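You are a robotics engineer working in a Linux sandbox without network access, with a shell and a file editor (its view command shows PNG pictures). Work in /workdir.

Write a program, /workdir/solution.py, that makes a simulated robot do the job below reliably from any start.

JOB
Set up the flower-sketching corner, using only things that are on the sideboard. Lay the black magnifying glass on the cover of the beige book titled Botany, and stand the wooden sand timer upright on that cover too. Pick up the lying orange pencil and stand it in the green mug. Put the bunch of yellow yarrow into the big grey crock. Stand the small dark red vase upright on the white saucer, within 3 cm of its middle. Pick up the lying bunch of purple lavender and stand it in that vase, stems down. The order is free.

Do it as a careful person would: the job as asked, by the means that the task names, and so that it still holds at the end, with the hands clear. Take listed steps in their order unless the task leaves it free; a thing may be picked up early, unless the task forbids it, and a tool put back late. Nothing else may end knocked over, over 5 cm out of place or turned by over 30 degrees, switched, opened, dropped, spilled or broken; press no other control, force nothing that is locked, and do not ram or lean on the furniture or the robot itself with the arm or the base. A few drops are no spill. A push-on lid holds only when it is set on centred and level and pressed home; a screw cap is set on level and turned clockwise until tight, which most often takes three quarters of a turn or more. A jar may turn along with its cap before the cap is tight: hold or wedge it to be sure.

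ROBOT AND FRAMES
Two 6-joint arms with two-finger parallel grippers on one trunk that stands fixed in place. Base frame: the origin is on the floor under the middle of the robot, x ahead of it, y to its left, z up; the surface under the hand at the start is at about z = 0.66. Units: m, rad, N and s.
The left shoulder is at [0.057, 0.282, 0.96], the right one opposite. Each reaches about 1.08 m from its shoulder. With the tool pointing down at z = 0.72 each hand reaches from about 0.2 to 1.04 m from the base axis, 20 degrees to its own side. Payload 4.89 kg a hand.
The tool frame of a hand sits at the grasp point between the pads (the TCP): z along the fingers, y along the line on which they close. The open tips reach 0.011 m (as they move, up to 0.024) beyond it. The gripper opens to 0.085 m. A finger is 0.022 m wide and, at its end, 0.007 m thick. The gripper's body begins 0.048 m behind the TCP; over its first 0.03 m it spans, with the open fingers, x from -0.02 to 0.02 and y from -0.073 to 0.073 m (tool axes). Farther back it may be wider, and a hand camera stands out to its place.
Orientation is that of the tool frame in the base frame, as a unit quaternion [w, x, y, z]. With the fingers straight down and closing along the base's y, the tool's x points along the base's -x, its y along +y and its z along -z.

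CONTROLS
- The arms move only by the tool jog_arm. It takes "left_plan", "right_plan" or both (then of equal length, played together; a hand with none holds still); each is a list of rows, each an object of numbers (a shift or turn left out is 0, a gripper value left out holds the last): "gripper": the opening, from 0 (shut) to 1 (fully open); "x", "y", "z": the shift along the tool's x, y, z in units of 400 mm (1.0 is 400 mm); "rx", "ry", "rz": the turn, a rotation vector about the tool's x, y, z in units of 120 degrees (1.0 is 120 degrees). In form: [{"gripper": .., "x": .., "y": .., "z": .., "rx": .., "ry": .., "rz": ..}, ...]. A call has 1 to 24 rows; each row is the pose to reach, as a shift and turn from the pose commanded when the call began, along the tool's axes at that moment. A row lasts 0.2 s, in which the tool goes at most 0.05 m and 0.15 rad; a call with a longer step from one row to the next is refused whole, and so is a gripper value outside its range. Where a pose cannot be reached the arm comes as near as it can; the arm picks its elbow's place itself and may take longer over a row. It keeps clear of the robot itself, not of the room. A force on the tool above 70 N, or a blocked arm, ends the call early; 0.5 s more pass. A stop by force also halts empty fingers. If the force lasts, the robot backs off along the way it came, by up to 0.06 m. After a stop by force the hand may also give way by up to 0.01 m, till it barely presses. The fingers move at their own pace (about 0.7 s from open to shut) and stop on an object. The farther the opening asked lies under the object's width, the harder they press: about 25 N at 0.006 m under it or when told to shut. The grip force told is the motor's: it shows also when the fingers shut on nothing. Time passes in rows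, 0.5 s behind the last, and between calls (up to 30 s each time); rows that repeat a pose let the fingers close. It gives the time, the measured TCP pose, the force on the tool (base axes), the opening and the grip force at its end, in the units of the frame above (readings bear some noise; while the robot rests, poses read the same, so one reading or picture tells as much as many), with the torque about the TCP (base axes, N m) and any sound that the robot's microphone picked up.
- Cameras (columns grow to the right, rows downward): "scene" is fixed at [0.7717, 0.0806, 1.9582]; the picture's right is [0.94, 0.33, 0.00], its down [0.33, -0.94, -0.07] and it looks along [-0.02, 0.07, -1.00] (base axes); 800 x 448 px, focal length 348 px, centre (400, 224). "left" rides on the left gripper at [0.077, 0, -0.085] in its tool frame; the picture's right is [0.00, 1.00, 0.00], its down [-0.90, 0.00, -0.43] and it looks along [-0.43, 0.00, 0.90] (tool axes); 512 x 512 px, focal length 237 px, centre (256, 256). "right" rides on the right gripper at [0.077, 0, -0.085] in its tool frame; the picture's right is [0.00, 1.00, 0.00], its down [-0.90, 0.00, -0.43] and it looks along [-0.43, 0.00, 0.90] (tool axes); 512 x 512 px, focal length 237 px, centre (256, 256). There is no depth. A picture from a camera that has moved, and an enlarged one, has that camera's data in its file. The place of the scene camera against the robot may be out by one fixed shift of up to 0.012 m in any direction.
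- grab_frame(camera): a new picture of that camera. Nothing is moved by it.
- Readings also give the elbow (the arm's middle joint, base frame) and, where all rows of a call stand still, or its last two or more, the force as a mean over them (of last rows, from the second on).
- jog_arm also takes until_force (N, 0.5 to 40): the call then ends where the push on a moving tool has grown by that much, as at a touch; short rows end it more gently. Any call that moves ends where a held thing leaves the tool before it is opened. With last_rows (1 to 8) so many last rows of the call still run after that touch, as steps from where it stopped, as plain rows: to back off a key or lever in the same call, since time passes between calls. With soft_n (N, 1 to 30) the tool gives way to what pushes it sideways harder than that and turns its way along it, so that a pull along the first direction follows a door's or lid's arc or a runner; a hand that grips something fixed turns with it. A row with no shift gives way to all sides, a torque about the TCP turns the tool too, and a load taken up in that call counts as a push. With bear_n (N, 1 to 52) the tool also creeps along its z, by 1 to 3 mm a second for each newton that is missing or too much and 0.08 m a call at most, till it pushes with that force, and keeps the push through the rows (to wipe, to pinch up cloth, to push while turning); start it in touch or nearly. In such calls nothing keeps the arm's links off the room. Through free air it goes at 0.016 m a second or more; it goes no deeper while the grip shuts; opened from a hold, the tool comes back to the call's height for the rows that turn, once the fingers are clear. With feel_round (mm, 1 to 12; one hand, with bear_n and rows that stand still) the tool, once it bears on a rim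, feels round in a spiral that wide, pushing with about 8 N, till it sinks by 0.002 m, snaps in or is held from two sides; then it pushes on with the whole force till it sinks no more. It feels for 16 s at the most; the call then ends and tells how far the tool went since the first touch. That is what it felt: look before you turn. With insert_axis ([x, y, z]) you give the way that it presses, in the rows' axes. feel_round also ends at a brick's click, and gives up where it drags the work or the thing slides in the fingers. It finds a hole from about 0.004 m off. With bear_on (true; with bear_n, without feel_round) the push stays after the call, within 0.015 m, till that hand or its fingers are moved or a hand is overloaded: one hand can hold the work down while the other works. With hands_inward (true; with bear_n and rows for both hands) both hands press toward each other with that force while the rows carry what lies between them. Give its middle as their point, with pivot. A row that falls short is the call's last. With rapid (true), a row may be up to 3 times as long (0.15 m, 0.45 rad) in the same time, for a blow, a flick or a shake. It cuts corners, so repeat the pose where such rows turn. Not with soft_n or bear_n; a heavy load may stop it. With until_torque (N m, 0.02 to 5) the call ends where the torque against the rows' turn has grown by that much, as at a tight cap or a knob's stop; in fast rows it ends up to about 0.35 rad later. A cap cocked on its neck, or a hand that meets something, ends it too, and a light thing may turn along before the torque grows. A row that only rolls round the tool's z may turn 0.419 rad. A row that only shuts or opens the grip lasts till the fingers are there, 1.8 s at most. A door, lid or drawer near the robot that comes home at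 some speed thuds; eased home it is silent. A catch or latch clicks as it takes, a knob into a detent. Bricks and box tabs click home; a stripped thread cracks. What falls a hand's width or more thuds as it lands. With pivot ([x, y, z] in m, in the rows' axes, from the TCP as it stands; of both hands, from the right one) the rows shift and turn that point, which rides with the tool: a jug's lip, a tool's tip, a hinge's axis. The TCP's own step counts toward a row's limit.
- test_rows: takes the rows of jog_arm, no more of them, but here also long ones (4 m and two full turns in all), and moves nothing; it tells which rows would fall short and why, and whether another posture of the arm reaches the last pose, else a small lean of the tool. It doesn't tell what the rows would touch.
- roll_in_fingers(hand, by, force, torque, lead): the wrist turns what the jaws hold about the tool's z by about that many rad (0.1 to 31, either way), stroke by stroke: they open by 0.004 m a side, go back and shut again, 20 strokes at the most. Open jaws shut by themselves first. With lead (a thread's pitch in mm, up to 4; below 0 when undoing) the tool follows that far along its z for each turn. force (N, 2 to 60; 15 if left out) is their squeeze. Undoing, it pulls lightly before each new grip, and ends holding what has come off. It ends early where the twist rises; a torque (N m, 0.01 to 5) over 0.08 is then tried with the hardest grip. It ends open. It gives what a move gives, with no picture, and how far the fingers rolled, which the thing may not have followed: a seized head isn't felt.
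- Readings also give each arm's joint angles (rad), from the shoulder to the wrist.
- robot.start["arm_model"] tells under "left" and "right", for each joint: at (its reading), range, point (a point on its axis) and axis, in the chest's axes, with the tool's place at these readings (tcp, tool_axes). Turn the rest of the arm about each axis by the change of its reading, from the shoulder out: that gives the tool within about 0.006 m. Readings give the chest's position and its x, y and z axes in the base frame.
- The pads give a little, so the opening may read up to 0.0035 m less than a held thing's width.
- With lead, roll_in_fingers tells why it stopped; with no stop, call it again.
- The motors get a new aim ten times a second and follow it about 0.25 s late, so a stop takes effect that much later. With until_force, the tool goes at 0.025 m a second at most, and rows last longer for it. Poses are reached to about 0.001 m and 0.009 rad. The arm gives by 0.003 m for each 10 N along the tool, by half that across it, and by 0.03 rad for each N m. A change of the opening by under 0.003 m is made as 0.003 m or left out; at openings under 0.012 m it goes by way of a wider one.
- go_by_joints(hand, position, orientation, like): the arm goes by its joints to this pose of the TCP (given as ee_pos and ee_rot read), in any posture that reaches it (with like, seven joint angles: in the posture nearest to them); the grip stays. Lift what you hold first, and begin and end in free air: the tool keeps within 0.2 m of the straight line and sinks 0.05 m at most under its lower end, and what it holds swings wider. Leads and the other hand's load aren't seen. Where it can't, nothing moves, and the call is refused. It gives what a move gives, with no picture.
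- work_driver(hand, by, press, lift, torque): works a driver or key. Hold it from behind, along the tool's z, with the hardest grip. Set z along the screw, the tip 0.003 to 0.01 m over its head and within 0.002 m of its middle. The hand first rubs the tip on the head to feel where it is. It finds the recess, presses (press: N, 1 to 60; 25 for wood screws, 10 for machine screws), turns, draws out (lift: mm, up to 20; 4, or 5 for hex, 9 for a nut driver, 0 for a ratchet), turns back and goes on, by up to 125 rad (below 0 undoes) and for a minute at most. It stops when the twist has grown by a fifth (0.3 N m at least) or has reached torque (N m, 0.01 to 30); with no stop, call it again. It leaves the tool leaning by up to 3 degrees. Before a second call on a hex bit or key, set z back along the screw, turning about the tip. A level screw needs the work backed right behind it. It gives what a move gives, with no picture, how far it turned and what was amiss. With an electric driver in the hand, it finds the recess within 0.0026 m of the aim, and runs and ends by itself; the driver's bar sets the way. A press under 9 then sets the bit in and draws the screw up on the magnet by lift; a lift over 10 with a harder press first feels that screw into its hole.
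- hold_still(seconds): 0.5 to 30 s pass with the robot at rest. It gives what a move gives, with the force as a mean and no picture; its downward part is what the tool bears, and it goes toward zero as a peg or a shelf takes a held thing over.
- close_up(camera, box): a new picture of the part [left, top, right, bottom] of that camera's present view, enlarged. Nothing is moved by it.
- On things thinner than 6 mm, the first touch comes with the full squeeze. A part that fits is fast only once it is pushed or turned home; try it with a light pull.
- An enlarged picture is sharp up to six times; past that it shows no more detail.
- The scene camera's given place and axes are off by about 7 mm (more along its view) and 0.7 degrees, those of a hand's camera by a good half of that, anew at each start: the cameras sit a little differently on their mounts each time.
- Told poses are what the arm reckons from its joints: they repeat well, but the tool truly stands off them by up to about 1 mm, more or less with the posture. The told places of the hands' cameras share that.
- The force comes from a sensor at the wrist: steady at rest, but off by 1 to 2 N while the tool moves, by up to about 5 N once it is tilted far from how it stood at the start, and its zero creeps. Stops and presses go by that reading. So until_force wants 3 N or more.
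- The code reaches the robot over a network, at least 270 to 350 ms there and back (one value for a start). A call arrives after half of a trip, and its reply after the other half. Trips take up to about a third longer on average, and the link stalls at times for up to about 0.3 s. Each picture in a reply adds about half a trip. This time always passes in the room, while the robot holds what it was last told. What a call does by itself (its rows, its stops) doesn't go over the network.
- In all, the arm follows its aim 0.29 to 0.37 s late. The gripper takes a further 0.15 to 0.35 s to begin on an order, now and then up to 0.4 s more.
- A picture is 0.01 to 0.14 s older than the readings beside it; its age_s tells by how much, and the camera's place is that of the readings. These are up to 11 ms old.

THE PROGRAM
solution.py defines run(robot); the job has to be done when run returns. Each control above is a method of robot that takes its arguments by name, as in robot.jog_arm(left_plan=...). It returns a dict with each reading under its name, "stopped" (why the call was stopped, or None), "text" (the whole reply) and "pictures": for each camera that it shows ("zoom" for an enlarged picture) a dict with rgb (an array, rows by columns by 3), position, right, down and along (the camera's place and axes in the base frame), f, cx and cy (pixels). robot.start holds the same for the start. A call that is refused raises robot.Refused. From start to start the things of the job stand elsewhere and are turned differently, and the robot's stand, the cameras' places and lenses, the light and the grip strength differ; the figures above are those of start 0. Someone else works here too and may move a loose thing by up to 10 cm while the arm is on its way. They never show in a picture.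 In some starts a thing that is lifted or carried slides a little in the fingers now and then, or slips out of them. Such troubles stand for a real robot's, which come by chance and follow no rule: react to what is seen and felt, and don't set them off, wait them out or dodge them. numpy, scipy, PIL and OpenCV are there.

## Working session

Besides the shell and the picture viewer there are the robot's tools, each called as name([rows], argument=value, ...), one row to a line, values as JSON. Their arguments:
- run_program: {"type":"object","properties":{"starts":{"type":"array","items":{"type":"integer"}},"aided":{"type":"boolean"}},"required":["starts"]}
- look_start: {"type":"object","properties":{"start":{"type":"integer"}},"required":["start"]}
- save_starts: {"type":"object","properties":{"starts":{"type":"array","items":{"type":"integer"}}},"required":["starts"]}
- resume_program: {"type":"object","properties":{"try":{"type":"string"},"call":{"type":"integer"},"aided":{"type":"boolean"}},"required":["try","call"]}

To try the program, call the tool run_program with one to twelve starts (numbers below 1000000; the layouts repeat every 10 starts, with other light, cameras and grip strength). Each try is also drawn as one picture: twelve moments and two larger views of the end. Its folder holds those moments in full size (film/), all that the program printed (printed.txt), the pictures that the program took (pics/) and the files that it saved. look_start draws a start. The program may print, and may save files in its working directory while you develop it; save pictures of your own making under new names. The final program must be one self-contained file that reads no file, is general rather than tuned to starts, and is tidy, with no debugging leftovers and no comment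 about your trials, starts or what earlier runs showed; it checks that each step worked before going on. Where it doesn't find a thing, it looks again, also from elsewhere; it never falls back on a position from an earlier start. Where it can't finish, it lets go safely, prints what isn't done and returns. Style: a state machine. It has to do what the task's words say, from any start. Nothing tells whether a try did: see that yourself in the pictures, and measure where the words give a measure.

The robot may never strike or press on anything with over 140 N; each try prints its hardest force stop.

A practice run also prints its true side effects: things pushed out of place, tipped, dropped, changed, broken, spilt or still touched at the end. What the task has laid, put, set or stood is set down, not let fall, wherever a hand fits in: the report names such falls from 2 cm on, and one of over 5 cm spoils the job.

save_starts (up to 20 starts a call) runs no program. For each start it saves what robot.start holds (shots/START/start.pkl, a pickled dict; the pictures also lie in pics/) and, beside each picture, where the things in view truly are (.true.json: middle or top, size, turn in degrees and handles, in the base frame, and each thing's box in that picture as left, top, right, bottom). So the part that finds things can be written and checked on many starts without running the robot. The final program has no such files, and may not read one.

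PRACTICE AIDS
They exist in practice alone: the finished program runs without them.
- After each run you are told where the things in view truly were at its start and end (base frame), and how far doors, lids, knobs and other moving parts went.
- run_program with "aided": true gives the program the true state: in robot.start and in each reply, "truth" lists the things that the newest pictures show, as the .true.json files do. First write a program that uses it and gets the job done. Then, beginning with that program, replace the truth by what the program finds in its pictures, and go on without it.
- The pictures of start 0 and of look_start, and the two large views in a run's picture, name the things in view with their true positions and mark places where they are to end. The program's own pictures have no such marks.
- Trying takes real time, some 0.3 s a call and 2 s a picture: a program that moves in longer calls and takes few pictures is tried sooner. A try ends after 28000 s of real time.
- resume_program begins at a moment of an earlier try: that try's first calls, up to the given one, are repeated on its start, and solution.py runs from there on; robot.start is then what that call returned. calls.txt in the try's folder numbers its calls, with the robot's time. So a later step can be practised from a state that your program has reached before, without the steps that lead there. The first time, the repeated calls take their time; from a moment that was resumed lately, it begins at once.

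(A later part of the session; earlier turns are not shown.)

View /workdir/dev/o.png

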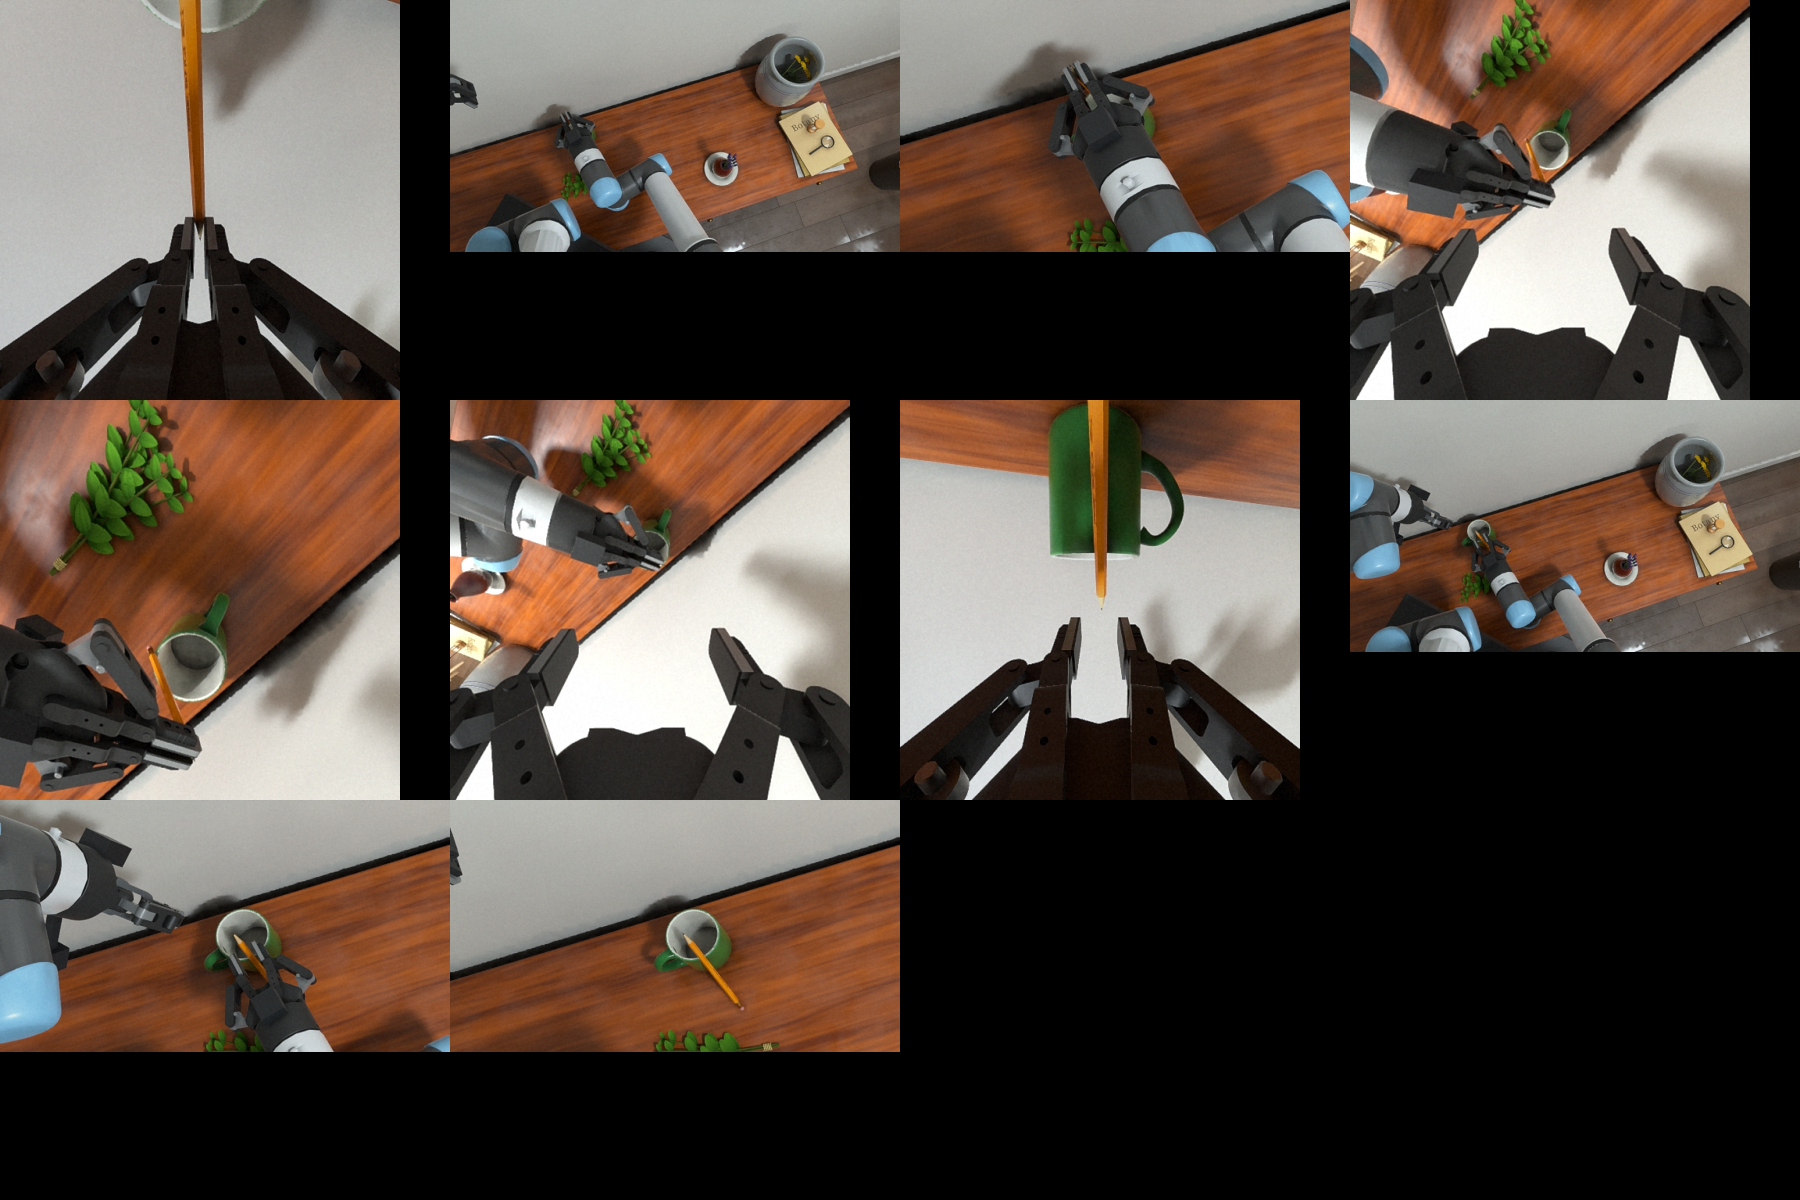

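```bash
cd /workdir; wc -l src/*.py; cat src/70_job.py
```

```text
   102 src/00_head.py
   132 src/10_kin.py
   195 src/20_plan.py
   226 src/30_view.py
    89 src/35_things.py
   378 src/40_find.py
   127 src/50_rig.py
   267 src/60_grasp.py
   219 src/65_crew.py
   352 src/70_job.py
  2087 total
# ---------------------------------------------------------------- the job

class State(Enum):
    SURVEY, CHOOSE, SEARCH, APPROACH, GRASP, CARRY, ALIGN, SET_DOWN, CHECK, RECOVER, PUT_BACK, REVIEW, DONE = range(13)


LEEWAY = {"lavender": 0.002, "pencil": 0.008, "yarrow": 0.003}      # how far a lower end may be off as it goes in
BEYOND = {"lavender": 0.003, "pencil": 0.016, "yarrow": 0.0}        # how far below its set-down a floor is felt for
LEAST_DEPTH = {"lavender": 0.05, "pencil": 0.03, "yarrow": 0.02}    # how far above its set-down it may be let go


class Job(Skills):
    """The state machine. Each state's method returns the next state or raises Setback."""

    FAILURES, STEPS = 6, 400

    def __init__(self, robot):
        super().__init__(robot)
        self.failures = dict.fromkeys(HOLDER, 0)
        self.name, self.transfer = None, None       # the thing that is being dealt with, and how
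        self.wanted = None                          # the thing to search for
        self.given_up, self.reviews = set(), 0

    def run(self):
        state = State.SURVEY
        for step in range(self.STEPS + 10):
            if step == self.STEPS:
                self.given_up.update(HOLDER)
                state = State.PUT_BACK if self.held else State.REVIEW
            try:
                state = getattr(self, state.name.lower())()
            except Setback as setback:
                print(f"{state.name.lower()}: {setback}")
                self.wanted = setback.name if isinstance(setback, Missing) else None
                state = State.DONE if state in (State.SURVEY, State.REVIEW) else State.RECOVER
            if state is State.DONE:
                break
        for name in HOLDER:
            if self.scene is None or name not in self.scene.placed:
                print("Not done:", WORDS[name])

    def survey(self):
        """Finds the sideboard, the cameras' true places, and the things."""
        rig = self.rig
        views = [rig.view_of(camera, rig.robot.start["pictures"][camera]) for camera in ("scene", *ARMS)]
        board = find_board(views, SURFACE_HEIGHT)
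        rig.try_strength()
        spots = [board.point(u, v) for u in np.arange(board.ends[0] - 0.15, board.ends[1], 0.12) for v in (-0.1, -0.25, -0.38)]
        spots = [spot for spot in spots if min(gap(spot, shoulder(arm)) for arm in ARMS) > 0.36]
        self.scene = Scene(board, clutter=[(*spot[:2], -1, 0.1, board.z + 0.25) for spot in spots])
        for arm in ARMS:
            self.parking[arm] = parking_posture(self.planner().space(arm, FULL_OPENING), arm, views[0].pose.p)
        for arm in ARMS:
            views += self.sweep(arm, (0.12, 0.0, -0.12), (1.3, -1.3, 0.3))
        views += self.overview()
        rig.camera_error = calibrate(views, board)
        views = [view.corrected(rig.camera_error[view.camera]) for view in views]
        self.scene.board = board = find_board(views, SURFACE_HEIGHT)
        for name in LOOKS:
            self.note(name, views)
        places_along = [board.local(pose.p)[0] + side for pose in self.scene.things.values() for side in (-0.1, 0.1)]
        board.ends = (min(board.ends[0], *places_along), max(board.ends[1], *places_along))
        self.scene.clutter = find_clutter(views, self.scene)
        return State.CHOOSE

    def note(self, name, views):
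        """Searches the views for a thing, on the top and on the book, and tells whether it was found."""
        scene, board = self.scene, self.scene.board
        heights = [BOOK_TOP] if name == "book" else [0.0, BOOK_TOP] if name in BODY else [0.0]
        for height in heights:
            pose = find_anywhere(name, views, board, board.z + height)
            if pose and name in BODY and abs(scene.support(name, pose) - pose.p[2]) > 0.001:
                pose = find_near(name, views, Pose(at_height(pose.p, scene.support(name, pose)), pose.R), 0.05)
            if pose:
                scene.things[name] = pose
                return True
        return False

    def choose(self):
        """Picks the next thing whose holder is ready, and a way to take it there."""
        scene, present = self.scene, {arm: self.rig.joints(arm) for arm in ARMS}
        for name, holder in HOLDER.items():
            if name in scene.placed or {name, holder} & self.given_up or (holder in HOLDER and holder not in scene.placed):
                continue
            self.name, self.transfer = name, None
            self.wanted = next((needed for needed in (name, holder) if needed not in scene.things), None)
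            if self.wanted:
                return State.SEARCH
            if name not in LENGTH and scene.rests_in_place(name):
                scene.placed.add(name)
                continue
            transfers = Planner(scene, self.parking).transfers(name, present)
            if transfers:
                self.transfer = transfers[self.failures[name] // 2 % len(transfers)]
                scene.things[name] = self.transfer.thing
                return State.APPROACH
        return State.REVIEW

    def search(self):
        """Looks all over the sideboard for a thing that is not where it was."""
        name, scene = self.wanted, self.scene
        scene.things.pop(name, None)
        scene.placed -= {name} | {held for held in HOLDER if HOLDER[held] == name}
        views = self.overview()
        for arm in (None, *ARMS):
            if arm:
                views += self.sweep(arm, (0.3, 0.1, -0.1), (0.3, -0.6, 1.0))
            if self.note(name, views):
                scene.clutter = [tube for tube in scene.clutter
                                 if all(gap(tube, own) > own[3] + 0.03 for own in tubes_of(name, scene.things[name]))]
                return State.CHOOSE
        if name in LENGTH and HOLDER[name] in scene.things and self.is_in_place(name, None):
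            scene.things[name] = scene.things[HOLDER[name]]
            scene.placed.add(name)
        else:
            print(f"the {name} cannot be found")
            self.given_up.add(name)
        return State.CHOOSE

    def approach(self):
        """Takes the open hand over the thing and looks at it from there."""
        transfer, rig = self.transfer, self.rig
        name, arm = transfer.name, transfer.arm
        self.park(other(arm))
        self.go(arm, transfer.q_hover)
        rig.set_opening(arm, FULL_OPENING if rig.opening(arm) > 0.08 else GRIP[name].opening)
        if self.relocate(name, arm) > 0.015:
            return State.CHOOSE
        self.go(arm, transfer.q_hover)
        must(rig.set_opening(arm, GRIP[name].opening))
        return State.GRASP

    def reach_down(self):
        """Lowers the open fingers round the thing. Returns the tool's pose."""
        rig, name, arm = self.rig, self.transfer.name, self.transfer.arm
        pose = self.scene.things[name] @ self.transfer.grasp
        must(rig.move(arm, pose.backed(0.05), 0.015))
        if not self.has_gone(name, arm):
            if GRIP[name].tip_height is None:
                must(rig.move(arm, pose, 0.005, until_force=5))
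            else:
                pose = self.feel_for_top(arm, pose, GRIP[name])
            if not self.has_gone(name, arm):
                return pose
        raise Setback(f"the {name} has been moved")

    def grasp(self):
        """Closes the fingers on the thing and lifts it."""
        rig, transfer = self.rig, self.transfer
        name, arm = transfer.name, transfer.arm
        pose = self.reach_down()
        self.close_on(arm, GRIP[name])
        transfer.grasp = self.scene.things[name].inverse() @ pose
        self.held[arm] = transfer
        must(rig.move(arm, pose.shifted(0.015 * UP), 0.005))
        must(rig.move(arm, pose.shifted(LIFT * UP), 0.014))
        self.check_hold(arm)
        return State.CARRY

    def carry(self):
        """Takes the thing to just above its place."""
        transfer = self.transfer
        name, arm = transfer.name, transfer.arm
        down = self.planner().set_down(name, arm, transfer.grasp, self.rig.joints(arm))
        if down is None:
            self.park(other(arm))
            down = self.planner().set_down(name, arm, transfer.grasp, self.rig.joints(arm))
        if down is None:
            self.failures[name] += 1
            return State.PUT_BACK
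        transfer.set_down = down
        self.go(arm, down.q_above)
        self.check_hold(arm)
        return State.ALIGN

    def align(self):
        """Sees where the holder is now, and how a long thing hangs in the fingers, and corrects for both."""
        rig, transfer = self.rig, self.transfer
        name, arm, holder = transfer.name, transfer.arm, HOLDER[transfer.name]
        views = self.watch_lower_end() if name in LOWER_END else self.look_at_held() if name == "yarrow" else []
        for _ in range(4):
            tool, before, thing = rig.pose(arm), self.scene.things[holder], self.as_seen(views)
            off = float(np.linalg.norm(thing.p - self.held_pose().p)) if thing else 0.0
            grasp = thing.inverse() @ tool if thing and off > LEEWAY[name] else transfer.grasp
            self.relocate(holder, arm, views)
            shift = self.scene.things[holder].p - before.p
            down = Planner(self.scene, self.parking).corrected(transfer, grasp, shift)
            crowded = self.planner().corrected(transfer, grasp, shift) is None
            transfer.grasp = grasp
            if np.linalg.norm(shift) > 0.02 or (down and np.linalg.norm(down.above.p - tool.p) > 0.05):
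                return State.CARRY
            if crowded:
                self.park(other(arm))
            if down is None:
                raise Setback(f"there is no room to lower the {name} here")
            transfer.set_down = down
            must(rig.move(arm, down.above, 0.008))
            if crowded or not thing or max(off, np.linalg.norm(shift)) < 2 * LEEWAY[name]:
                return State.SET_DOWN
            views = self.look_at_held()
        raise Setback(f"the {name} does not keep still")

    def held_pose(self):
        return self.rig.pose(self.transfer.arm) @ self.transfer.grasp.inverse()

    def look_at_held(self):
        """A close picture of the yarrow from above, or of another long thing's lower end by the other hand."""
        camera, half = ("scene", 0.25) if self.transfer.name == "yarrow" else (other(self.transfer.arm), 0.12)
        return [self.rig.look_closely(self.rig.look(camera), corners_round(self.held_pose().p, half))]

    def sights(self, views):
        name, tool = self.transfer.name, self.rig.pose(self.transfer.arm)
        return list(filter(None, (sight_lower_end(name, view, self.held_pose(), tool) for view in views)))

    def as_seen(self, views):
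        """The held thing's pose as the views show it, or None."""
        name, tool = self.transfer.name, self.rig.pose(self.transfer.arm)
        if name == "yarrow":
            return pose_by_heads(views[0], self.held_pose(), tool)
        sights = self.sights(views)
        return hanging_pose(name, sights, self.held_pose(), tool) if sights else None

    def watch_lower_end(self):
        """Pictures by the other hand: across the pads, and for the lavender from a second side."""
        name, arm, tool = self.transfer.name, self.transfer.arm, self.rig.pose(self.transfer.arm)
        end = self.held_pose().apply(AXIS_HEIGHT[name] * UP)
        needed = 2 if name == "lavender" else 1
        first = tool.R[:, 1 if name == "lavender" else 2]
        views, seen = [], 0
        for _ in range(2 * needed):
            avoided = [view.pose.p - end for view in views] or [first]
            new = self.watch(other(arm), [end + 0.04 * UP, end - 0.03 * UP], avoided, 0.55, 0.12)
            views, seen = views + new, seen + len(self.sights(new))
            if seen >= needed or not new:
                break
        if name == "lavender" and seen < needed:
            raise Setback("the other hand cannot see the lavender's stems")
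        self.check_hold(arm)
        return views

    def set_down(self):
        """Lowers the thing till it is borne and, if its holder is still there, lets go."""
        name, arm, holder = self.transfer.name, self.transfer.arm, HOLDER[self.transfer.name]
        self.lower_into_place()
        if self.has_gone(holder, other(arm) if name in LENGTH else arm):
            must(self.rig.move(arm, self.transfer.set_down.above, 0.008))
            if self.relocate(holder, arm) > 0.01:
                return State.CARRY
            self.lower_into_place()
        self.release(arm)
        return State.CHECK

    def lower_into_place(self):
        name, arm = self.transfer.name, self.transfer.arm
        if self.lower(arm, self.transfer.set_down.pose, BEYOND.get(name, 0.008)) > LEAST_DEPTH.get(name, 0.025):
            raise Setback(f"the {name} met something on its way down")

    def check(self):
        """Makes sure by sight that the thing is in its place."""
        name, arm = self.transfer.name, self.transfer.arm
        if name not in LENGTH:
            pose = self.scene.things[name]
            self.scene.things[name] = Pose(at_height(pose.p, self.scene.support(name, pose)), turn(azimuth(pose.R[:, 0]) * UP))
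        if self.is_in_place(name, arm):
            self.scene.placed.add(name)
            return State.CHOOSE
        raise Missing(name)

    def is_in_place(self, name, arm):
        if name not in LENGTH:
            self.relocate(name, arm)
            return self.scene.rests_in_place(name)
        holder = self.scene.things[HOLDER[name]]
        self.scene.placed.add(name)
        seen = any(shows_in_holder(name, view, holder) for view in self.glimpses(arm, holder.p + LENGTH[name] * UP))
        self.scene.placed.discard(name)
        return seen

    def recover(self):
        """After a setback: frees the hands, and goes on with what is still held or looks for what is not."""
        rig, name = self.rig, self.name
        self.failures[name] += 1
        if self.failures[name] >= self.FAILURES:
            self.given_up.add(name)
        if self.failures[name] >= 3 * self.FAILURES:
            return State.DONE
        for arm in [arm for arm in self.held if not self.holds(arm)]:
            self.scene.things[name] = rig.pose(arm) @ self.held.pop(arm).grasp.inverse()
        if self.transfer:
            self.draw_back(self.transfer)
        if self.held:
            self.transfer = next(iter(self.held.values()))
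            return State.PUT_BACK if self.wanted or name in self.given_up or self.failures[name] % 3 == 0 else State.CARRY
        self.wanted = self.wanted or name
        return State.SEARCH

    def draw_back(self, transfer):
        """Takes the hand straight back out of a tight place."""
        rig, arm = self.rig, transfer.arm
        tool, down = rig.pose(arm), transfer.set_down
        if arm in self.held:
            if gap(tool.p, down.above.p) < 0.08 and tool.p[2] < down.above.p[2]:
                rig.move(arm, down.above, 0.008)
            elif tool.p[2] < self.scene.board.z + LIFT:
                rig.move(arm, tool.shifted(LIFT * UP), 0.01)
            return
        rig.set_opening(arm, max(rig.opening(arm), GRIP[transfer.name].opening))
        behind = tool.backed(GRIP[transfer.name].retreat)
        q = joints_for(arm, [tool, behind], np.sign(rig.joints(arm)[4]))
        room, room_behind = self.planner().space(arm, rig.opening(arm)).room(q)
        if room < 0.02 and room_behind > room:
            rig.move(arm, behind, 0.012, until_force=10)

    def put_back(self):
        """Sets the held thing down on a free part of the top."""
        arm, transfer = next(iter(self.held.items()))
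        self.park(other(arm))
        down = self.planner().put_back(transfer, self.rig.joints(arm))
        if down:
            self.go(arm, down.q_above)
        self.lower(arm, down.pose if down else Pose(at_height(self.rig.pose(arm).p, self.scene.board.z), self.rig.aim[arm].R), 0.008)
        self.release(arm)
        if self.wanted:
            self.scene.things.pop(self.wanted, None)
        self.wanted = transfer.name
        return State.SEARCH

    def review(self):
        """With the hands out of the way, makes sure that all that was placed is still there."""
        scene = self.scene
        for arm in ARMS:
            self.park(arm)
        self.reviews += 1
        for name in [name for name in HOLDER if name in scene.placed and (name, True) != ("vase", "lavender" in scene.placed)]:
            try:
                there = self.is_in_place(name, None)
            except Missing:
                there = False
            if there:
                scene.placed.add(name)
            elif self.reviews < 3:
                self.name, self.transfer, self.wanted = name, None, name
                return State.SEARCH
            else:
                scene.placed.discard(name)
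        for arm in ARMS:
            self.park(arm)
        return State.DONE


def run(robot):
    Job(robot).run()
```

```bash
cd /workdir; cat src/65_crew.py
```

```text
# ---------------------------------------------------------------- moving about and looking

def must(stopped):
    if stopped:
        raise Setback(stopped)


def corners_round(point, half):
    return [point + half * side for side in np.vstack([np.eye(3), -np.eye(3)])]


class Skills:
    """What the states are made of: safe moves, ways to look at things, and the work of the fingers."""

    def __init__(self, robot):
        self.rig, self.rng = Rig(robot), np.random.default_rng(0)
        self.scene, self.parking, self.held = None, {}, {}

    def planner(self):
        return Planner(self.scene, {arm: self.rig.joints(arm) for arm in ARMS})

    def way(self, arm, q):
        """A free route to the posture, or None; what the arm holds stays over the top where that can be."""
        start, transfer = self.rig.joints(arm), self.held.get(arm)
        if not transfer:
            space = self.planner().space(arm, self.rig.opening(arm))
            return space.route(start, q, self.rng) or space.route(start, q, self.rng, margin=0.01)
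        space = self.planner().space(arm, self.rig.opening(arm), [transfer.name], load_of(transfer.name, transfer.grasp))
        upright = None if transfer.name in LENGTH else transfer.grasp.R[2]
        return space.route(start, q, self.rng, upright, 0.09) or space.route(start, q, self.rng, upright, margin=0.012)

    def go(self, arm, q, may_ask=True):
        """Moves the arm to a posture; if it finds no way, an empty other arm makes room for it."""
        if np.abs(self.rig.joints(arm) - q).max() < 0.01:
            return
        corners = self.way(arm, q)
        if corners is None and may_ask and other(arm) not in self.held:
            self.go(other(arm), self.parking[other(arm)], may_ask=False)
            corners = self.way(arm, q)
        if corners is None:
            raise Setback(f"no free way for the {arm} arm")
        must(self.rig.travel(arm, corners, 0.028 if arm in self.held else 0.042))

    def park(self, arm):
        self.go(arm, self.parking[arm])

    def aim_camera(self, arm, poses, costs):
        """Takes the empty hand to the best of these poses, and tells whether it got there."""
        start, space = self.rig.joints(arm), self.planner().space(arm, self.rig.opening(arm))
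        q = np.vstack([joints_for(arm, poses, flip) for flip in (1, -1)])
        rough = np.tile(costs, 2) + 0.15 * np.abs(q - start).sum(axis=1) + 1.5 * (q[:, 4] * start[4] < 0)
        best = np.argsort(rough)[:np.count_nonzero(~np.isnan(rough))]
        room = space.room(q[best])
        for k in sorted(np.flatnonzero(room > 0.025), key=lambda k: rough[best[k]] + strain(q[best[k]], room[k] / 2))[:3]:
            corners = space.route(self.rig.joints(arm), q[best[k]], self.rng)
            if corners and not self.rig.travel(arm, corners, 0.042):
                return True
        return False

    def watch(self, arm, targets, avoided, elevation, half):
        """A close picture of the targets by the empty hand's camera, from across the avoided lines of sight."""
        middle, tilt = np.mean(targets, axis=0), np.arccos(elevation)
        poses = [pose for distance in (0.3, 0.42, 0.55) for pose in viewpoints(middle, distance, tilt * np.array([0.5, 0.8, 1.05]))]
        eyes = np.array([(pose @ CAMERA_MOUNT).p for pose in poses])
        sights = unit(eyes - middle)
        costs = 3 * np.linalg.norm(eyes - middle, axis=1) + 3 * np.abs(sights[:, 2] - elevation)
        for line in avoided:
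            costs += 4 * (sights @ unit(line)) ** 2 + 2 * (sights[:, :2] @ unit(line)[:2]) ** 2
        centres, radii = self.rig.balls(other(arm))
        if "crock" in self.scene.things and gap(middle, self.scene.things["crock"].p) > 0.1:
            centres = np.vstack([centres, self.scene.things["crock"].p + np.outer([0.08, 0.14, 0.2], UP)])
            radii = np.append(radii, [0.105] * 3)
        for target in targets:
            costs += 4 * blocked(eyes, target + 0.02 * unit(eyes - target), centres, radii + 0.008)
        if self.rig.opening(arm) < 0.07:
            self.rig.set_opening(arm, FULL_OPENING)
        if not self.aim_camera(arm, poses, costs):
            return []
        return [self.rig.look_closely(self.rig.look(arm), corners_round(middle, half))]

    def glimpses(self, arm, point):
        """Ever more pictures of a place: by the hand as it stands, by the scene camera, then from two new sides."""
        if arm:
            yield self.rig.look(arm)
        yield self.rig.look_closely(self.rig.look("scene"), corners_round(point, 0.2))
        free, avoided = [arm for arm in ARMS if arm not in self.held], []
        if not free:
            return
        watcher = arm if arm in free else min(free, key=lambda arm: gap(shoulder(arm), point))
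        if other(watcher) in free:
            self.park(other(watcher))
        for _ in range(2):
            for view in self.watch(watcher, [point], avoided, 0.92, 0.22):
                avoided.append(view.pose.p - point)
                yield view

    def relocate(self, name, arm, known=()):
        """Looks for a thing round where it was, notes where it is, and returns how far it has moved."""
        old, views = self.scene.things[name], list(known)
        new = find_near(name, views, old) if views else None
        middle = old.apply([LOOKS[name].middle, 0, CROCK_HEIGHT if name == "crock" else 0.04])
        glimpses = self.glimpses(arm, middle)
        while new is None:
            views.append(next(glimpses, None))
            if views[-1] is None:
                raise Missing(name)
            new = find_near(name, views[-1:], old) or (len(views) > 1 and find_near(name, views, old)) or None
        self.scene.things[name] = new
        return displacement(name, old, new)

    def has_gone(self, name, arm):
        """Whether the thing's place shows without it, to this hand's camera or else to the scene camera."""
        pose = self.scene.things[name]
        for view in islice(self.glimpses(arm, pose.p), 2):
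            found = match_in_place(name, view, pose, 0.1)
            if found.visible > 0.3:
                return found.fit < 0.6 * LOOKS[name].least
        return False

    def overview(self):
        """The scene camera's pictures of the whole top, with the empty hands out of the way."""
        for arm in ARMS:
            if arm not in self.held:
                self.park(arm)
        whole, board = self.rig.look("scene"), self.scene.board
        edges = np.linspace(board.ends[0] - 0.1, board.ends[1] - 0.15, 4)
        return [whole] + [self.rig.look_closely(whole, [board.point(u, v, h) for u in pair for v in (0, -board.depth) for h in (0, 0.12)])
                          for pair in zip(edges, edges[1:])]

    def sweep(self, arm, shifts, yaws):
        """Pictures by the hand from above the top, at these distances to its own side."""
        board, views = self.scene.board, []
        self.park(other(arm))
        middle = board.local(np.array([0.45, 0.22 * SIDE[arm]]))[0]
        for shift, yaw in zip(shifts, yaws):
            poses = viewpoints(board.point(middle + shift * SIDE[arm], -0.26), 0.42, [0.0, 0.25])
            costs = np.array([20 * (1 + pose.R[2, 2]) + 2 * (1 + pose.R[:, 0] @ heading(yaw)) for pose in poses])
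            if self.aim_camera(arm, poses, costs):
                views.append(self.rig.look(arm))
        return views

    def feel_for_top(self, arm, pose, grip):
        """Lowers the open fingers till they touch the top, and returns the grasp pose at the height felt."""
        rig = self.rig
        spare = grip.tip_height + tip_depth(pose.R, grip.width) - tip_depth(pose.R, grip.opening)
        touch = pose.shifted(-spare * UP)
        rig.move(arm, pose.shifted(max(0.004 - spare, 0) * UP), 0.005, until_force=5)
        for _ in range(2):
            if not rig.move(arm, touch.shifted(-0.007 * UP), 0.001, until_force=4):
                raise Setback("the top was not felt")
            error = rig.pose(arm).p[2] - touch.p[2]
            if error < 0.004:
                break
        else:
            raise Setback("a finger landed on something")
        must(rig.move(arm, pose.shifted(error * UP), 0.004))
        return pose.shifted(error * UP)

    def squeeze_gently(self, arm, grip):
        """Closes on a bunch just so far that the squeeze holds it, which is well under what breaks it."""
        rig = self.rig
        stiffness = 1400 + 53 * rig.strength
        asked = grip.width - PAD_GIVE - grip.force / stiffness
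        for _ in range(6):
            rig.set_opening(arm, asked)
            rig.rest()
            missing = grip.force - rig.squeeze(arm)
            if -7 < missing < 2.2:
                return
            if rig.squeeze(arm) > 1 or rig.opening(arm) < asked + LEAST_STEP:
                asked -= np.clip(missing / stiffness, -LEAST_STEP, LEAST_STEP)
            rig.set_opening(arm, asked + 3 * LEAST_STEP)

    def close_on(self, arm, grip):
        rig = self.rig
        if grip.gentle:
            self.squeeze_gently(arm, grip)
        else:
            rig.set_opening(arm, 0.0)
        if abs(rig.opening(arm) - grip.width) > (0.3 * grip.width if grip.gentle else 0.004) or rig.squeeze(arm) < 3:
            raise Setback("the fingers did not close on the thing as expected")

    def holds(self, arm):
        """Whether the fingers still have the thing; a gentle grip that has gone slack is tightened by the least step."""
        rig, grip = self.rig, GRIP[self.held[arm].name]
        if grip.gentle and rig.squeeze(arm) < 3:
            rig.rest(1.0)
            if rig.squeeze(arm) < 3:
                rig.set_opening(arm, rig.asked[arm] - LEAST_STEP)
                rig.rest()
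        return rig.squeeze(arm) > 1.5 and rig.opening(arm) > 0.5 * grip.width

    def check_hold(self, arm):
        if not self.holds(arm):
            raise Setback("the thing has left the fingers")

    def lower(self, arm, pose, beyond):
        """Lowers the held thing to the pose, or a little beyond, till it is borne. Returns the height left to go.

        The force reading wavers while the arm moves, so an early stop counts only if it comes twice at one height.
        """
        rig, limit, last = self.rig, 4.0, np.inf
        for goal, pace in ((pose.shifted(0.008 * UP), 0.004), (pose.shifted(-beyond * UP), 0.0012)):
            while rig.move(arm, goal, pace, until_force=limit):
                self.check_hold(arm)
                left = rig.pose(arm).p[2] - pose.p[2]
                if left < 0.003 or last - left < 0.002:
                    return left
                limit, last = min(limit + 1.0, 7.0), left
        return rig.pose(arm).p[2] - pose.p[2]

    def release(self, arm):
        """Opens the fingers and draws the hand back."""
        rig, transfer = self.rig, self.held.pop(arm)
        self.scene.things[transfer.name] = rig.pose(arm) @ transfer.grasp.inverse()
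        rig.set_opening(arm, rig.opening(arm) + GRIP[transfer.name].slack)
        rig.move(arm, rig.aim[arm].backed(GRIP[transfer.name].retreat), 0.012)
```

```bash
cd /workdir; cat src/00_head.py src/35_things.py src/50_rig.py
```

```text
"""Sets up the flower-sketching corner on the sideboard."""
from dataclasses import dataclass, field, replace
from enum import Enum
from itertools import combinations, islice, product

import cv2
import numpy as np
from scipy import ndimage
from scipy.optimize import least_squares
from scipy.spatial.transform import Rotation

UP = np.array([0.0, 0.0, 1.0])
ARMS = ("left", "right")


class Setback(Exception):
    """A step did not work as planned; the state machine decides what follows."""


class Missing(Setback):
    """A thing is not where it should be."""

    def __init__(self, name):
        super().__init__(f"the {name} is not where it should be")
        self.name = name


def other(arm):
    return ARMS[1 - ARMS.index(arm)]


# ---------------------------------------------------------------- geometry

def unit(v):
    v = np.asarray(v, float)
    return v / np.linalg.norm(v, axis=-1, keepdims=True)


def heading(angle):
    return np.array([np.cos(angle), np.sin(angle), 0.0])


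def azimuth(v):
    return float(np.arctan2(v[1], v[0]))


def at_height(point, z):
    return np.array([point[0], point[1], z])


def gap(a, b):
    """Horizontal distance of two points."""
    return float(np.hypot(a[0] - b[0], a[1] - b[1]))


def turn(rotvec):
    return Rotation.from_rotvec(rotvec).as_matrix()


def turn_between(a, b):
    """The shortest rotation that takes direction a to direction b."""
    axis = np.cross(a, b)
    sine = np.linalg.norm(axis)
    return np.eye(3) if sine < 1e-9 else turn(axis / sine * np.arctan2(sine, np.dot(a, b)))


def axes(z, x_hint):
    """A rotation with this z axis whose x axis is as near to the hint as can be."""
    z = unit(z)
    x = unit(x_hint - z * np.dot(x_hint, z))
    return np.column_stack([x, np.cross(z, x), z])


@dataclass(frozen=True)
class Pose:
    p: np.ndarray
    R: np.ndarray

    def __matmul__(self, other):
        return Pose(self.p + self.R @ other.p, self.R @ other.R)

    def inverse(self):
        return Pose(-self.R.T @ self.p, self.R.T)

    def apply(self, points):
        return np.asarray(points) @ self.R.T + self.p

    def shifted(self, by):
        return Pose(self.p + by, self.R)

    def backed(self, by):
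        return self.shifted(-by * self.R[:, 2])

    def line_to(self, other, step=0.01, angle=0.05):
        """Evenly spaced poses on the straight way to the other pose, without this one."""
        spin = Rotation.from_matrix(self.R.T @ other.R).as_rotvec()
        count = int(max(np.linalg.norm(other.p - self.p) / step, np.linalg.norm(spin) / angle)) + 1
        parts = np.arange(1, count + 1) / count
        turns = turn(parts[:, None] * spin)
        return [Pose(self.p + k * (other.p - self.p), self.R @ r) for k, r in zip(parts, turns)]


# ---------------------------------------------------------------- the things
# A standing thing's frame lies under its middle. A lying thing's frame lies on the top under its lower end (the
# magnifier's under its lens), with x along it. The book's frame lies in the middle of its cover, with y along it.

X_AXIS, Y_AXIS = heading(0.0), heading(np.pi / 2)
BOOK_SIZE, BOOK_TOP = np.array([0.171, 0.22]), 0.04
CROCK_HEIGHT, CROCK_RIM, CROCK_MOUTH, CROCK_FLOOR = 0.238, 0.091, 0.074, 0.013
MUG_HEIGHT, MUG_RIM, MUG_FLOOR = 0.095, 0.039, 0.007
VASE_HEIGHT, VASE_LIP, VASE_BELLY, VASE_FLOOR = 0.111, 0.0178, 0.034, 0.005
TIMER_HEIGHT, TIMER_RADIUS = 0.081, 0.017
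SAUCER_HEIGHT, SAUCER_RADIUS, SAUCER_FLOOR = 0.018, 0.06, 0.007
LENS_RADIUS, LENS_TO_END = 0.023, 0.081
LENGTH = {"pencil": 0.178, "lavender": 0.207, "yarrow": 0.21}
LEANING_RADIUS = {"pencil": 0.075, "lavender": 0.055, "yarrow": 0.07}
AXIS_HEIGHT = {"pencil": 0.0035, "lavender": 0.008, "yarrow": 0.012}
HEADS = np.array([0.193, -0.005, 0.02])     # the middle of the yarrow's flower heads

BODY = {name: np.array(balls, float) for name, balls in {
    "magnifier": [(*(0.018 * heading(a)[:2]), 0.004, 0.007) for a in np.arange(0, 6.2, 0.7)]
                 + [(x, 0, 0.004, 0.005) for x in np.arange(0.03, 0.08, 0.012)],
    "timer": [(0, 0, z, 0.02) for z in (0.018, 0.04, 0.063)],
    "vase": [(0, 0, 0.035, 0.035), (0, 0, 0.06, 0.026), (0, 0, 0.094, 0.02)],
    "pencil": [(x, 0, 0.0035, 0.0045) for x in np.linspace(0.004, 0.174, 12)],
    "lavender": [(x, 0, 0.008, 0.007) for x in (0.006, 0.02, 0.034, 0.048)]
                + [(x, 0, 0.012, 0.013) for x in (0.07, 0.09, 0.11, 0.13)]
                + [(x, y, 0.013, 0.014) for x in (0.155, 0.175, 0.195) for y in (-0.012, 0.012)],
    "yarrow": [(x, 0, 0.01, 0.008) for x in (0.007, 0.022, 0.037, 0.052)]
              + [(x, y * x, 0.016, 0.012) for x in (0.08, 0.11, 0.14, 0.165) for y in (-0.14, 0.14)]
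              + [(0.193, y, 0.019, 0.018) for y in np.linspace(-0.041, 0.041, 5)],
}.items()}

HOLDER = {"magnifier": "book", "timer": "book", "yarrow": "crock", "vase": "saucer", "lavender": "vase", "pencil": "mug"}
WORDS = {"magnifier": "the magnifying glass lies on the book", "timer": "the sand timer stands on the book",
         "yarrow": "the yarrow is in the crock", "vase": "the vase stands on the saucer",
         "lavender": "the lavender stands in the vase", "pencil": "the pencil stands in the mug"}


def tubes_of(name, pose):
    """Upright tubes (x, y, inner radius, outer radius, top) that cover a thing."""
    x, y, z = pose.p
    if name in BODY:
        return [(*c[:2], -1, r, c[2] + r) for c, r in zip(pose.apply(BODY[name][:, :3]), BODY[name][:, 3])]
    if name == "book":
        spots = pose.apply([(a, b, 0) for a in (-0.05, 0.05) for b in (-0.075, 0, 0.075)])
        return [(*spot[:2], -1, 0.06, z) for spot in spots]
    return {"crock": [(x, y, CROCK_MOUTH - 0.003, 0.1, z + CROCK_HEIGHT + 0.002)],
            "saucer": [(x, y, -1, SAUCER_RADIUS, z + SAUCER_HEIGHT)],
            "mug": [(x, y, MUG_RIM - 0.006, MUG_RIM + 0.002, z + MUG_HEIGHT)]
                   + [(*pose.apply([out, 0, 0])[:2], -1, 0.016, z + 0.085) for out in (0.052, 0.064)]}[name]


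@dataclass
class Scene:
    """What is known of the sideboard: where the things are, and tubes that cover whatever else lies on it."""
    board: Board
    things: dict = field(default_factory=dict)
    clutter: list = field(default_factory=list)
    placed: set = field(default_factory=set)

    def tubes(self, without=()):
        tubes = list(self.clutter)
        for name, pose in self.things.items():
            if name in without:
                continue
            if name in self.placed and name in LENGTH:
                x, y, z = self.things[HOLDER[name]].p
                tubes.append((x, y, -1, LEANING_RADIUS[name], z + LENGTH[name] + 0.005))
            else:
                tubes += tubes_of(name, pose)
        return tubes

    def on_cover(self, points, border=0.0):
        return bool((np.abs(self.things["book"].inverse().apply(points)[..., :2]) < BOOK_SIZE / 2 - border).all())

    def support(self, name, pose):
        """The height of what a thing at that place rests on."""
        middle = pose.apply(BODY[name][:, :3].mean(axis=0))
        if "book" in self.things and self.on_cover(middle):
            return self.things["book"].p[2]
        on_saucer = name not in LENGTH and "saucer" in self.things and gap(middle, self.things["saucer"].p) < 0.035
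        return self.board.z + SAUCER_FLOOR * on_saucer

    def rests_in_place(self, name):
        """Whether the magnifier, the timer or the vase is where the job wants it."""
        if name == "vase":
            return gap(self.things[name].p, self.things["saucer"].p) < 0.02
        return self.on_cover(self.things[name].apply(BODY[name][:, :3]), BODY[name][:, 3].max())


# ---------------------------------------------------------------- the robot

LEAST_STEP, PAD_GIVE = 0.0031, 0.0007       # of the fingers' opening


class Rig:
    """The robot's controls in terms of poses in the base frame."""

    def __init__(self, robot):
        self.robot, self.reading = robot, robot.start
        self.aim = {arm: self.pose(arm) for arm in ARMS}
        self.asked = {arm: self.opening(arm) for arm in ARMS}
        self.camera_error, self.strength = {}, None

    def pose(self, arm):
        rotation = Rotation.from_quat(np.roll(self.reading[arm + "_ee_rot"], -1))
        return Pose(np.array(self.reading[arm + "_ee_pos"], float), rotation.as_matrix())

    def joints(self, arm):
        return np.delete(np.array(self.reading[arm + "_joint angles"], float), 2)

    def opening(self, arm):
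        return float(self.reading[arm + "_opening"])

    def squeeze(self, arm):
        return float(self.reading[arm + "_grasp_force"])

    def force(self, arm):
        return np.array(self.reading[arm + "_ft_force"], float)

    def _jog(self, arm, rows, **options):
        self.reading = self.robot.jog_arm(**{arm + "_plan": rows}, **options)
        if self.reading["stopped"]:
            self.aim[arm] = self.pose(arm)
        return self.reading["stopped"]

    def follow(self, arm, poses, **options):
        """Goes through the poses, one row each. Returns why it stopped early, or None."""
        for first in range(0, len(poses), 24):
            steps = [self.aim[arm].inverse() @ pose for pose in poses[first:first + 24]]
            rows = [np.append(s.p / 0.4, Rotation.from_matrix(s.R).as_rotvec() / np.radians(120)) for s in steps]
            stopped = self._jog(arm, [dict(zip(("x", "y", "z", "rx", "ry", "rz"), row.tolist())) for row in rows], **options)
            if stopped:
                return stopped
            self.aim[arm] = poses[first + len(steps) - 1]
            if np.linalg.norm(self.aim[arm].p - self.pose(arm).p) > 0.02:
                self.aim[arm] = self.pose(arm)
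                return "the arm fell short"
        return None

    def move(self, arm, pose, pace=0.025, **options):
        return self.follow(arm, self.aim[arm].line_to(pose, pace, 3 * pace), **options)

    def travel(self, arm, corners, pace):
        """Follows a route in joint space; pace is the longest step of a row."""
        for a, b in zip(corners, corners[1:]):
            if a[4] * b[4] < 0:
                stopped = self._change_posture(arm, b)
            else:
                stopped = self.follow(arm, paced(self.aim[arm], tool_poses(arm, joint_line(a, b, 0.004)), pace))
            if stopped or np.abs(self.joints(arm) - b).max() > 0.15:
                return stopped or "the arm took another posture"
        return None

    def _change_posture(self, arm, q):
        pose = tool_poses(arm, q)[0]
        try:
            self.reading = self.robot.go_by_joints(
                hand=arm, position=pose.p.tolist(), like=np.insert(q, 2, 0.0).tolist(),
                orientation=np.roll(Rotation.from_matrix(pose.R).as_quat(), 1).tolist())
        except self.robot.Refused as refusal:
            return str(refusal)
        self.aim[arm] = self.pose(arm) if self.reading["stopped"] else pose
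        return self.reading["stopped"]

    def set_opening(self, arm, width):
        self.asked[arm] = float(np.clip(width, 0, FULL_OPENING))
        return self._jog(arm, [{"gripper": self.asked[arm] / FULL_OPENING}])

    def try_strength(self):
        """Shuts the empty fingers to learn how strong they are, and opens them again."""
        self.reading = self.robot.jog_arm(left_plan=[{"gripper": 0.0}], right_plan=[{"gripper": 0.0}])
        self.rest()
        self.strength = max(self.squeeze(arm) for arm in ARMS)
        self.reading = self.robot.jog_arm(left_plan=[{"gripper": 1.0}], right_plan=[{"gripper": 1.0}])

    def rest(self, seconds=0.5):
        self.reading = self.robot.hold_still(seconds=seconds)

    def balls(self, arm):
        return arm_balls(arm, self.joints(arm), self.opening(arm))

    def view_of(self, camera, picture):
        view = View.of(camera, picture).corrected(self.camera_error.get(camera, np.zeros(6)))
        for arm in ARMS:
            centres, radii = self.balls(arm)
            ahead = (centres - view.pose.p) @ view.pose.R[:, 2] > 0.015
            view.hide(centres[ahead], radii[ahead] + (0.0 if arm == camera else 0.006))
        if camera in ARMS:
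            view.hide(self.pose(camera).apply([(0, y, -0.068) for y in (-0.02, 0, 0.02)]), np.full(3, 0.03))
        beam = [(x, y, 0.77) for x in np.arange(-0.11, 0.13, 0.047) for y in np.arange(-0.53, 0.54, 0.053)]
        view.hide(np.array(beam), np.full(len(beam), 0.045))
        return view

    def look(self, camera):
        return self.view_of(camera, self.robot.grab_frame(camera=camera)["pictures"][camera])

    def look_closely(self, view, points):
        """An enlarged picture of the part of a present view that holds the points."""
        pixels = view.pixels(points)
        low, high = pixels.min(axis=0), pixels.max(axis=0)
        half = np.clip(((high - low) / view.size).max(), 1 / 6, 1) * view.size / 2
        middle = np.clip((low + high) / 2, half, view.size - half)
        box = np.round(np.concatenate([middle - half, middle + half])).astype(int).tolist()
        return self.view_of(view.camera, self.robot.close_up(camera=view.camera, box=box)["pictures"]["zoom"])


def paced(start, poses, pace):
    """Picks rows from closely spaced poses, so that the tool speeds up and slows down gently."""
    steps = [a.inverse() @ b for a, b in zip([start] + poses, poses)]
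    way = np.cumsum([max(np.linalg.norm(s.p), Rotation.from_matrix(s.R).magnitude() / 3) for s in steps]) / pace
    count = int(way[-1]) + 2
    speeds = np.minimum(1, 0.5 * np.minimum(np.arange(1, count + 1), np.arange(count, 0, -1)))
    rows = np.searchsorted(way, np.cumsum(speeds) / speeds.sum() * way[-1] - 1e-9)
    return [poses[k] for k in np.minimum(rows, len(poses) - 1)]
```

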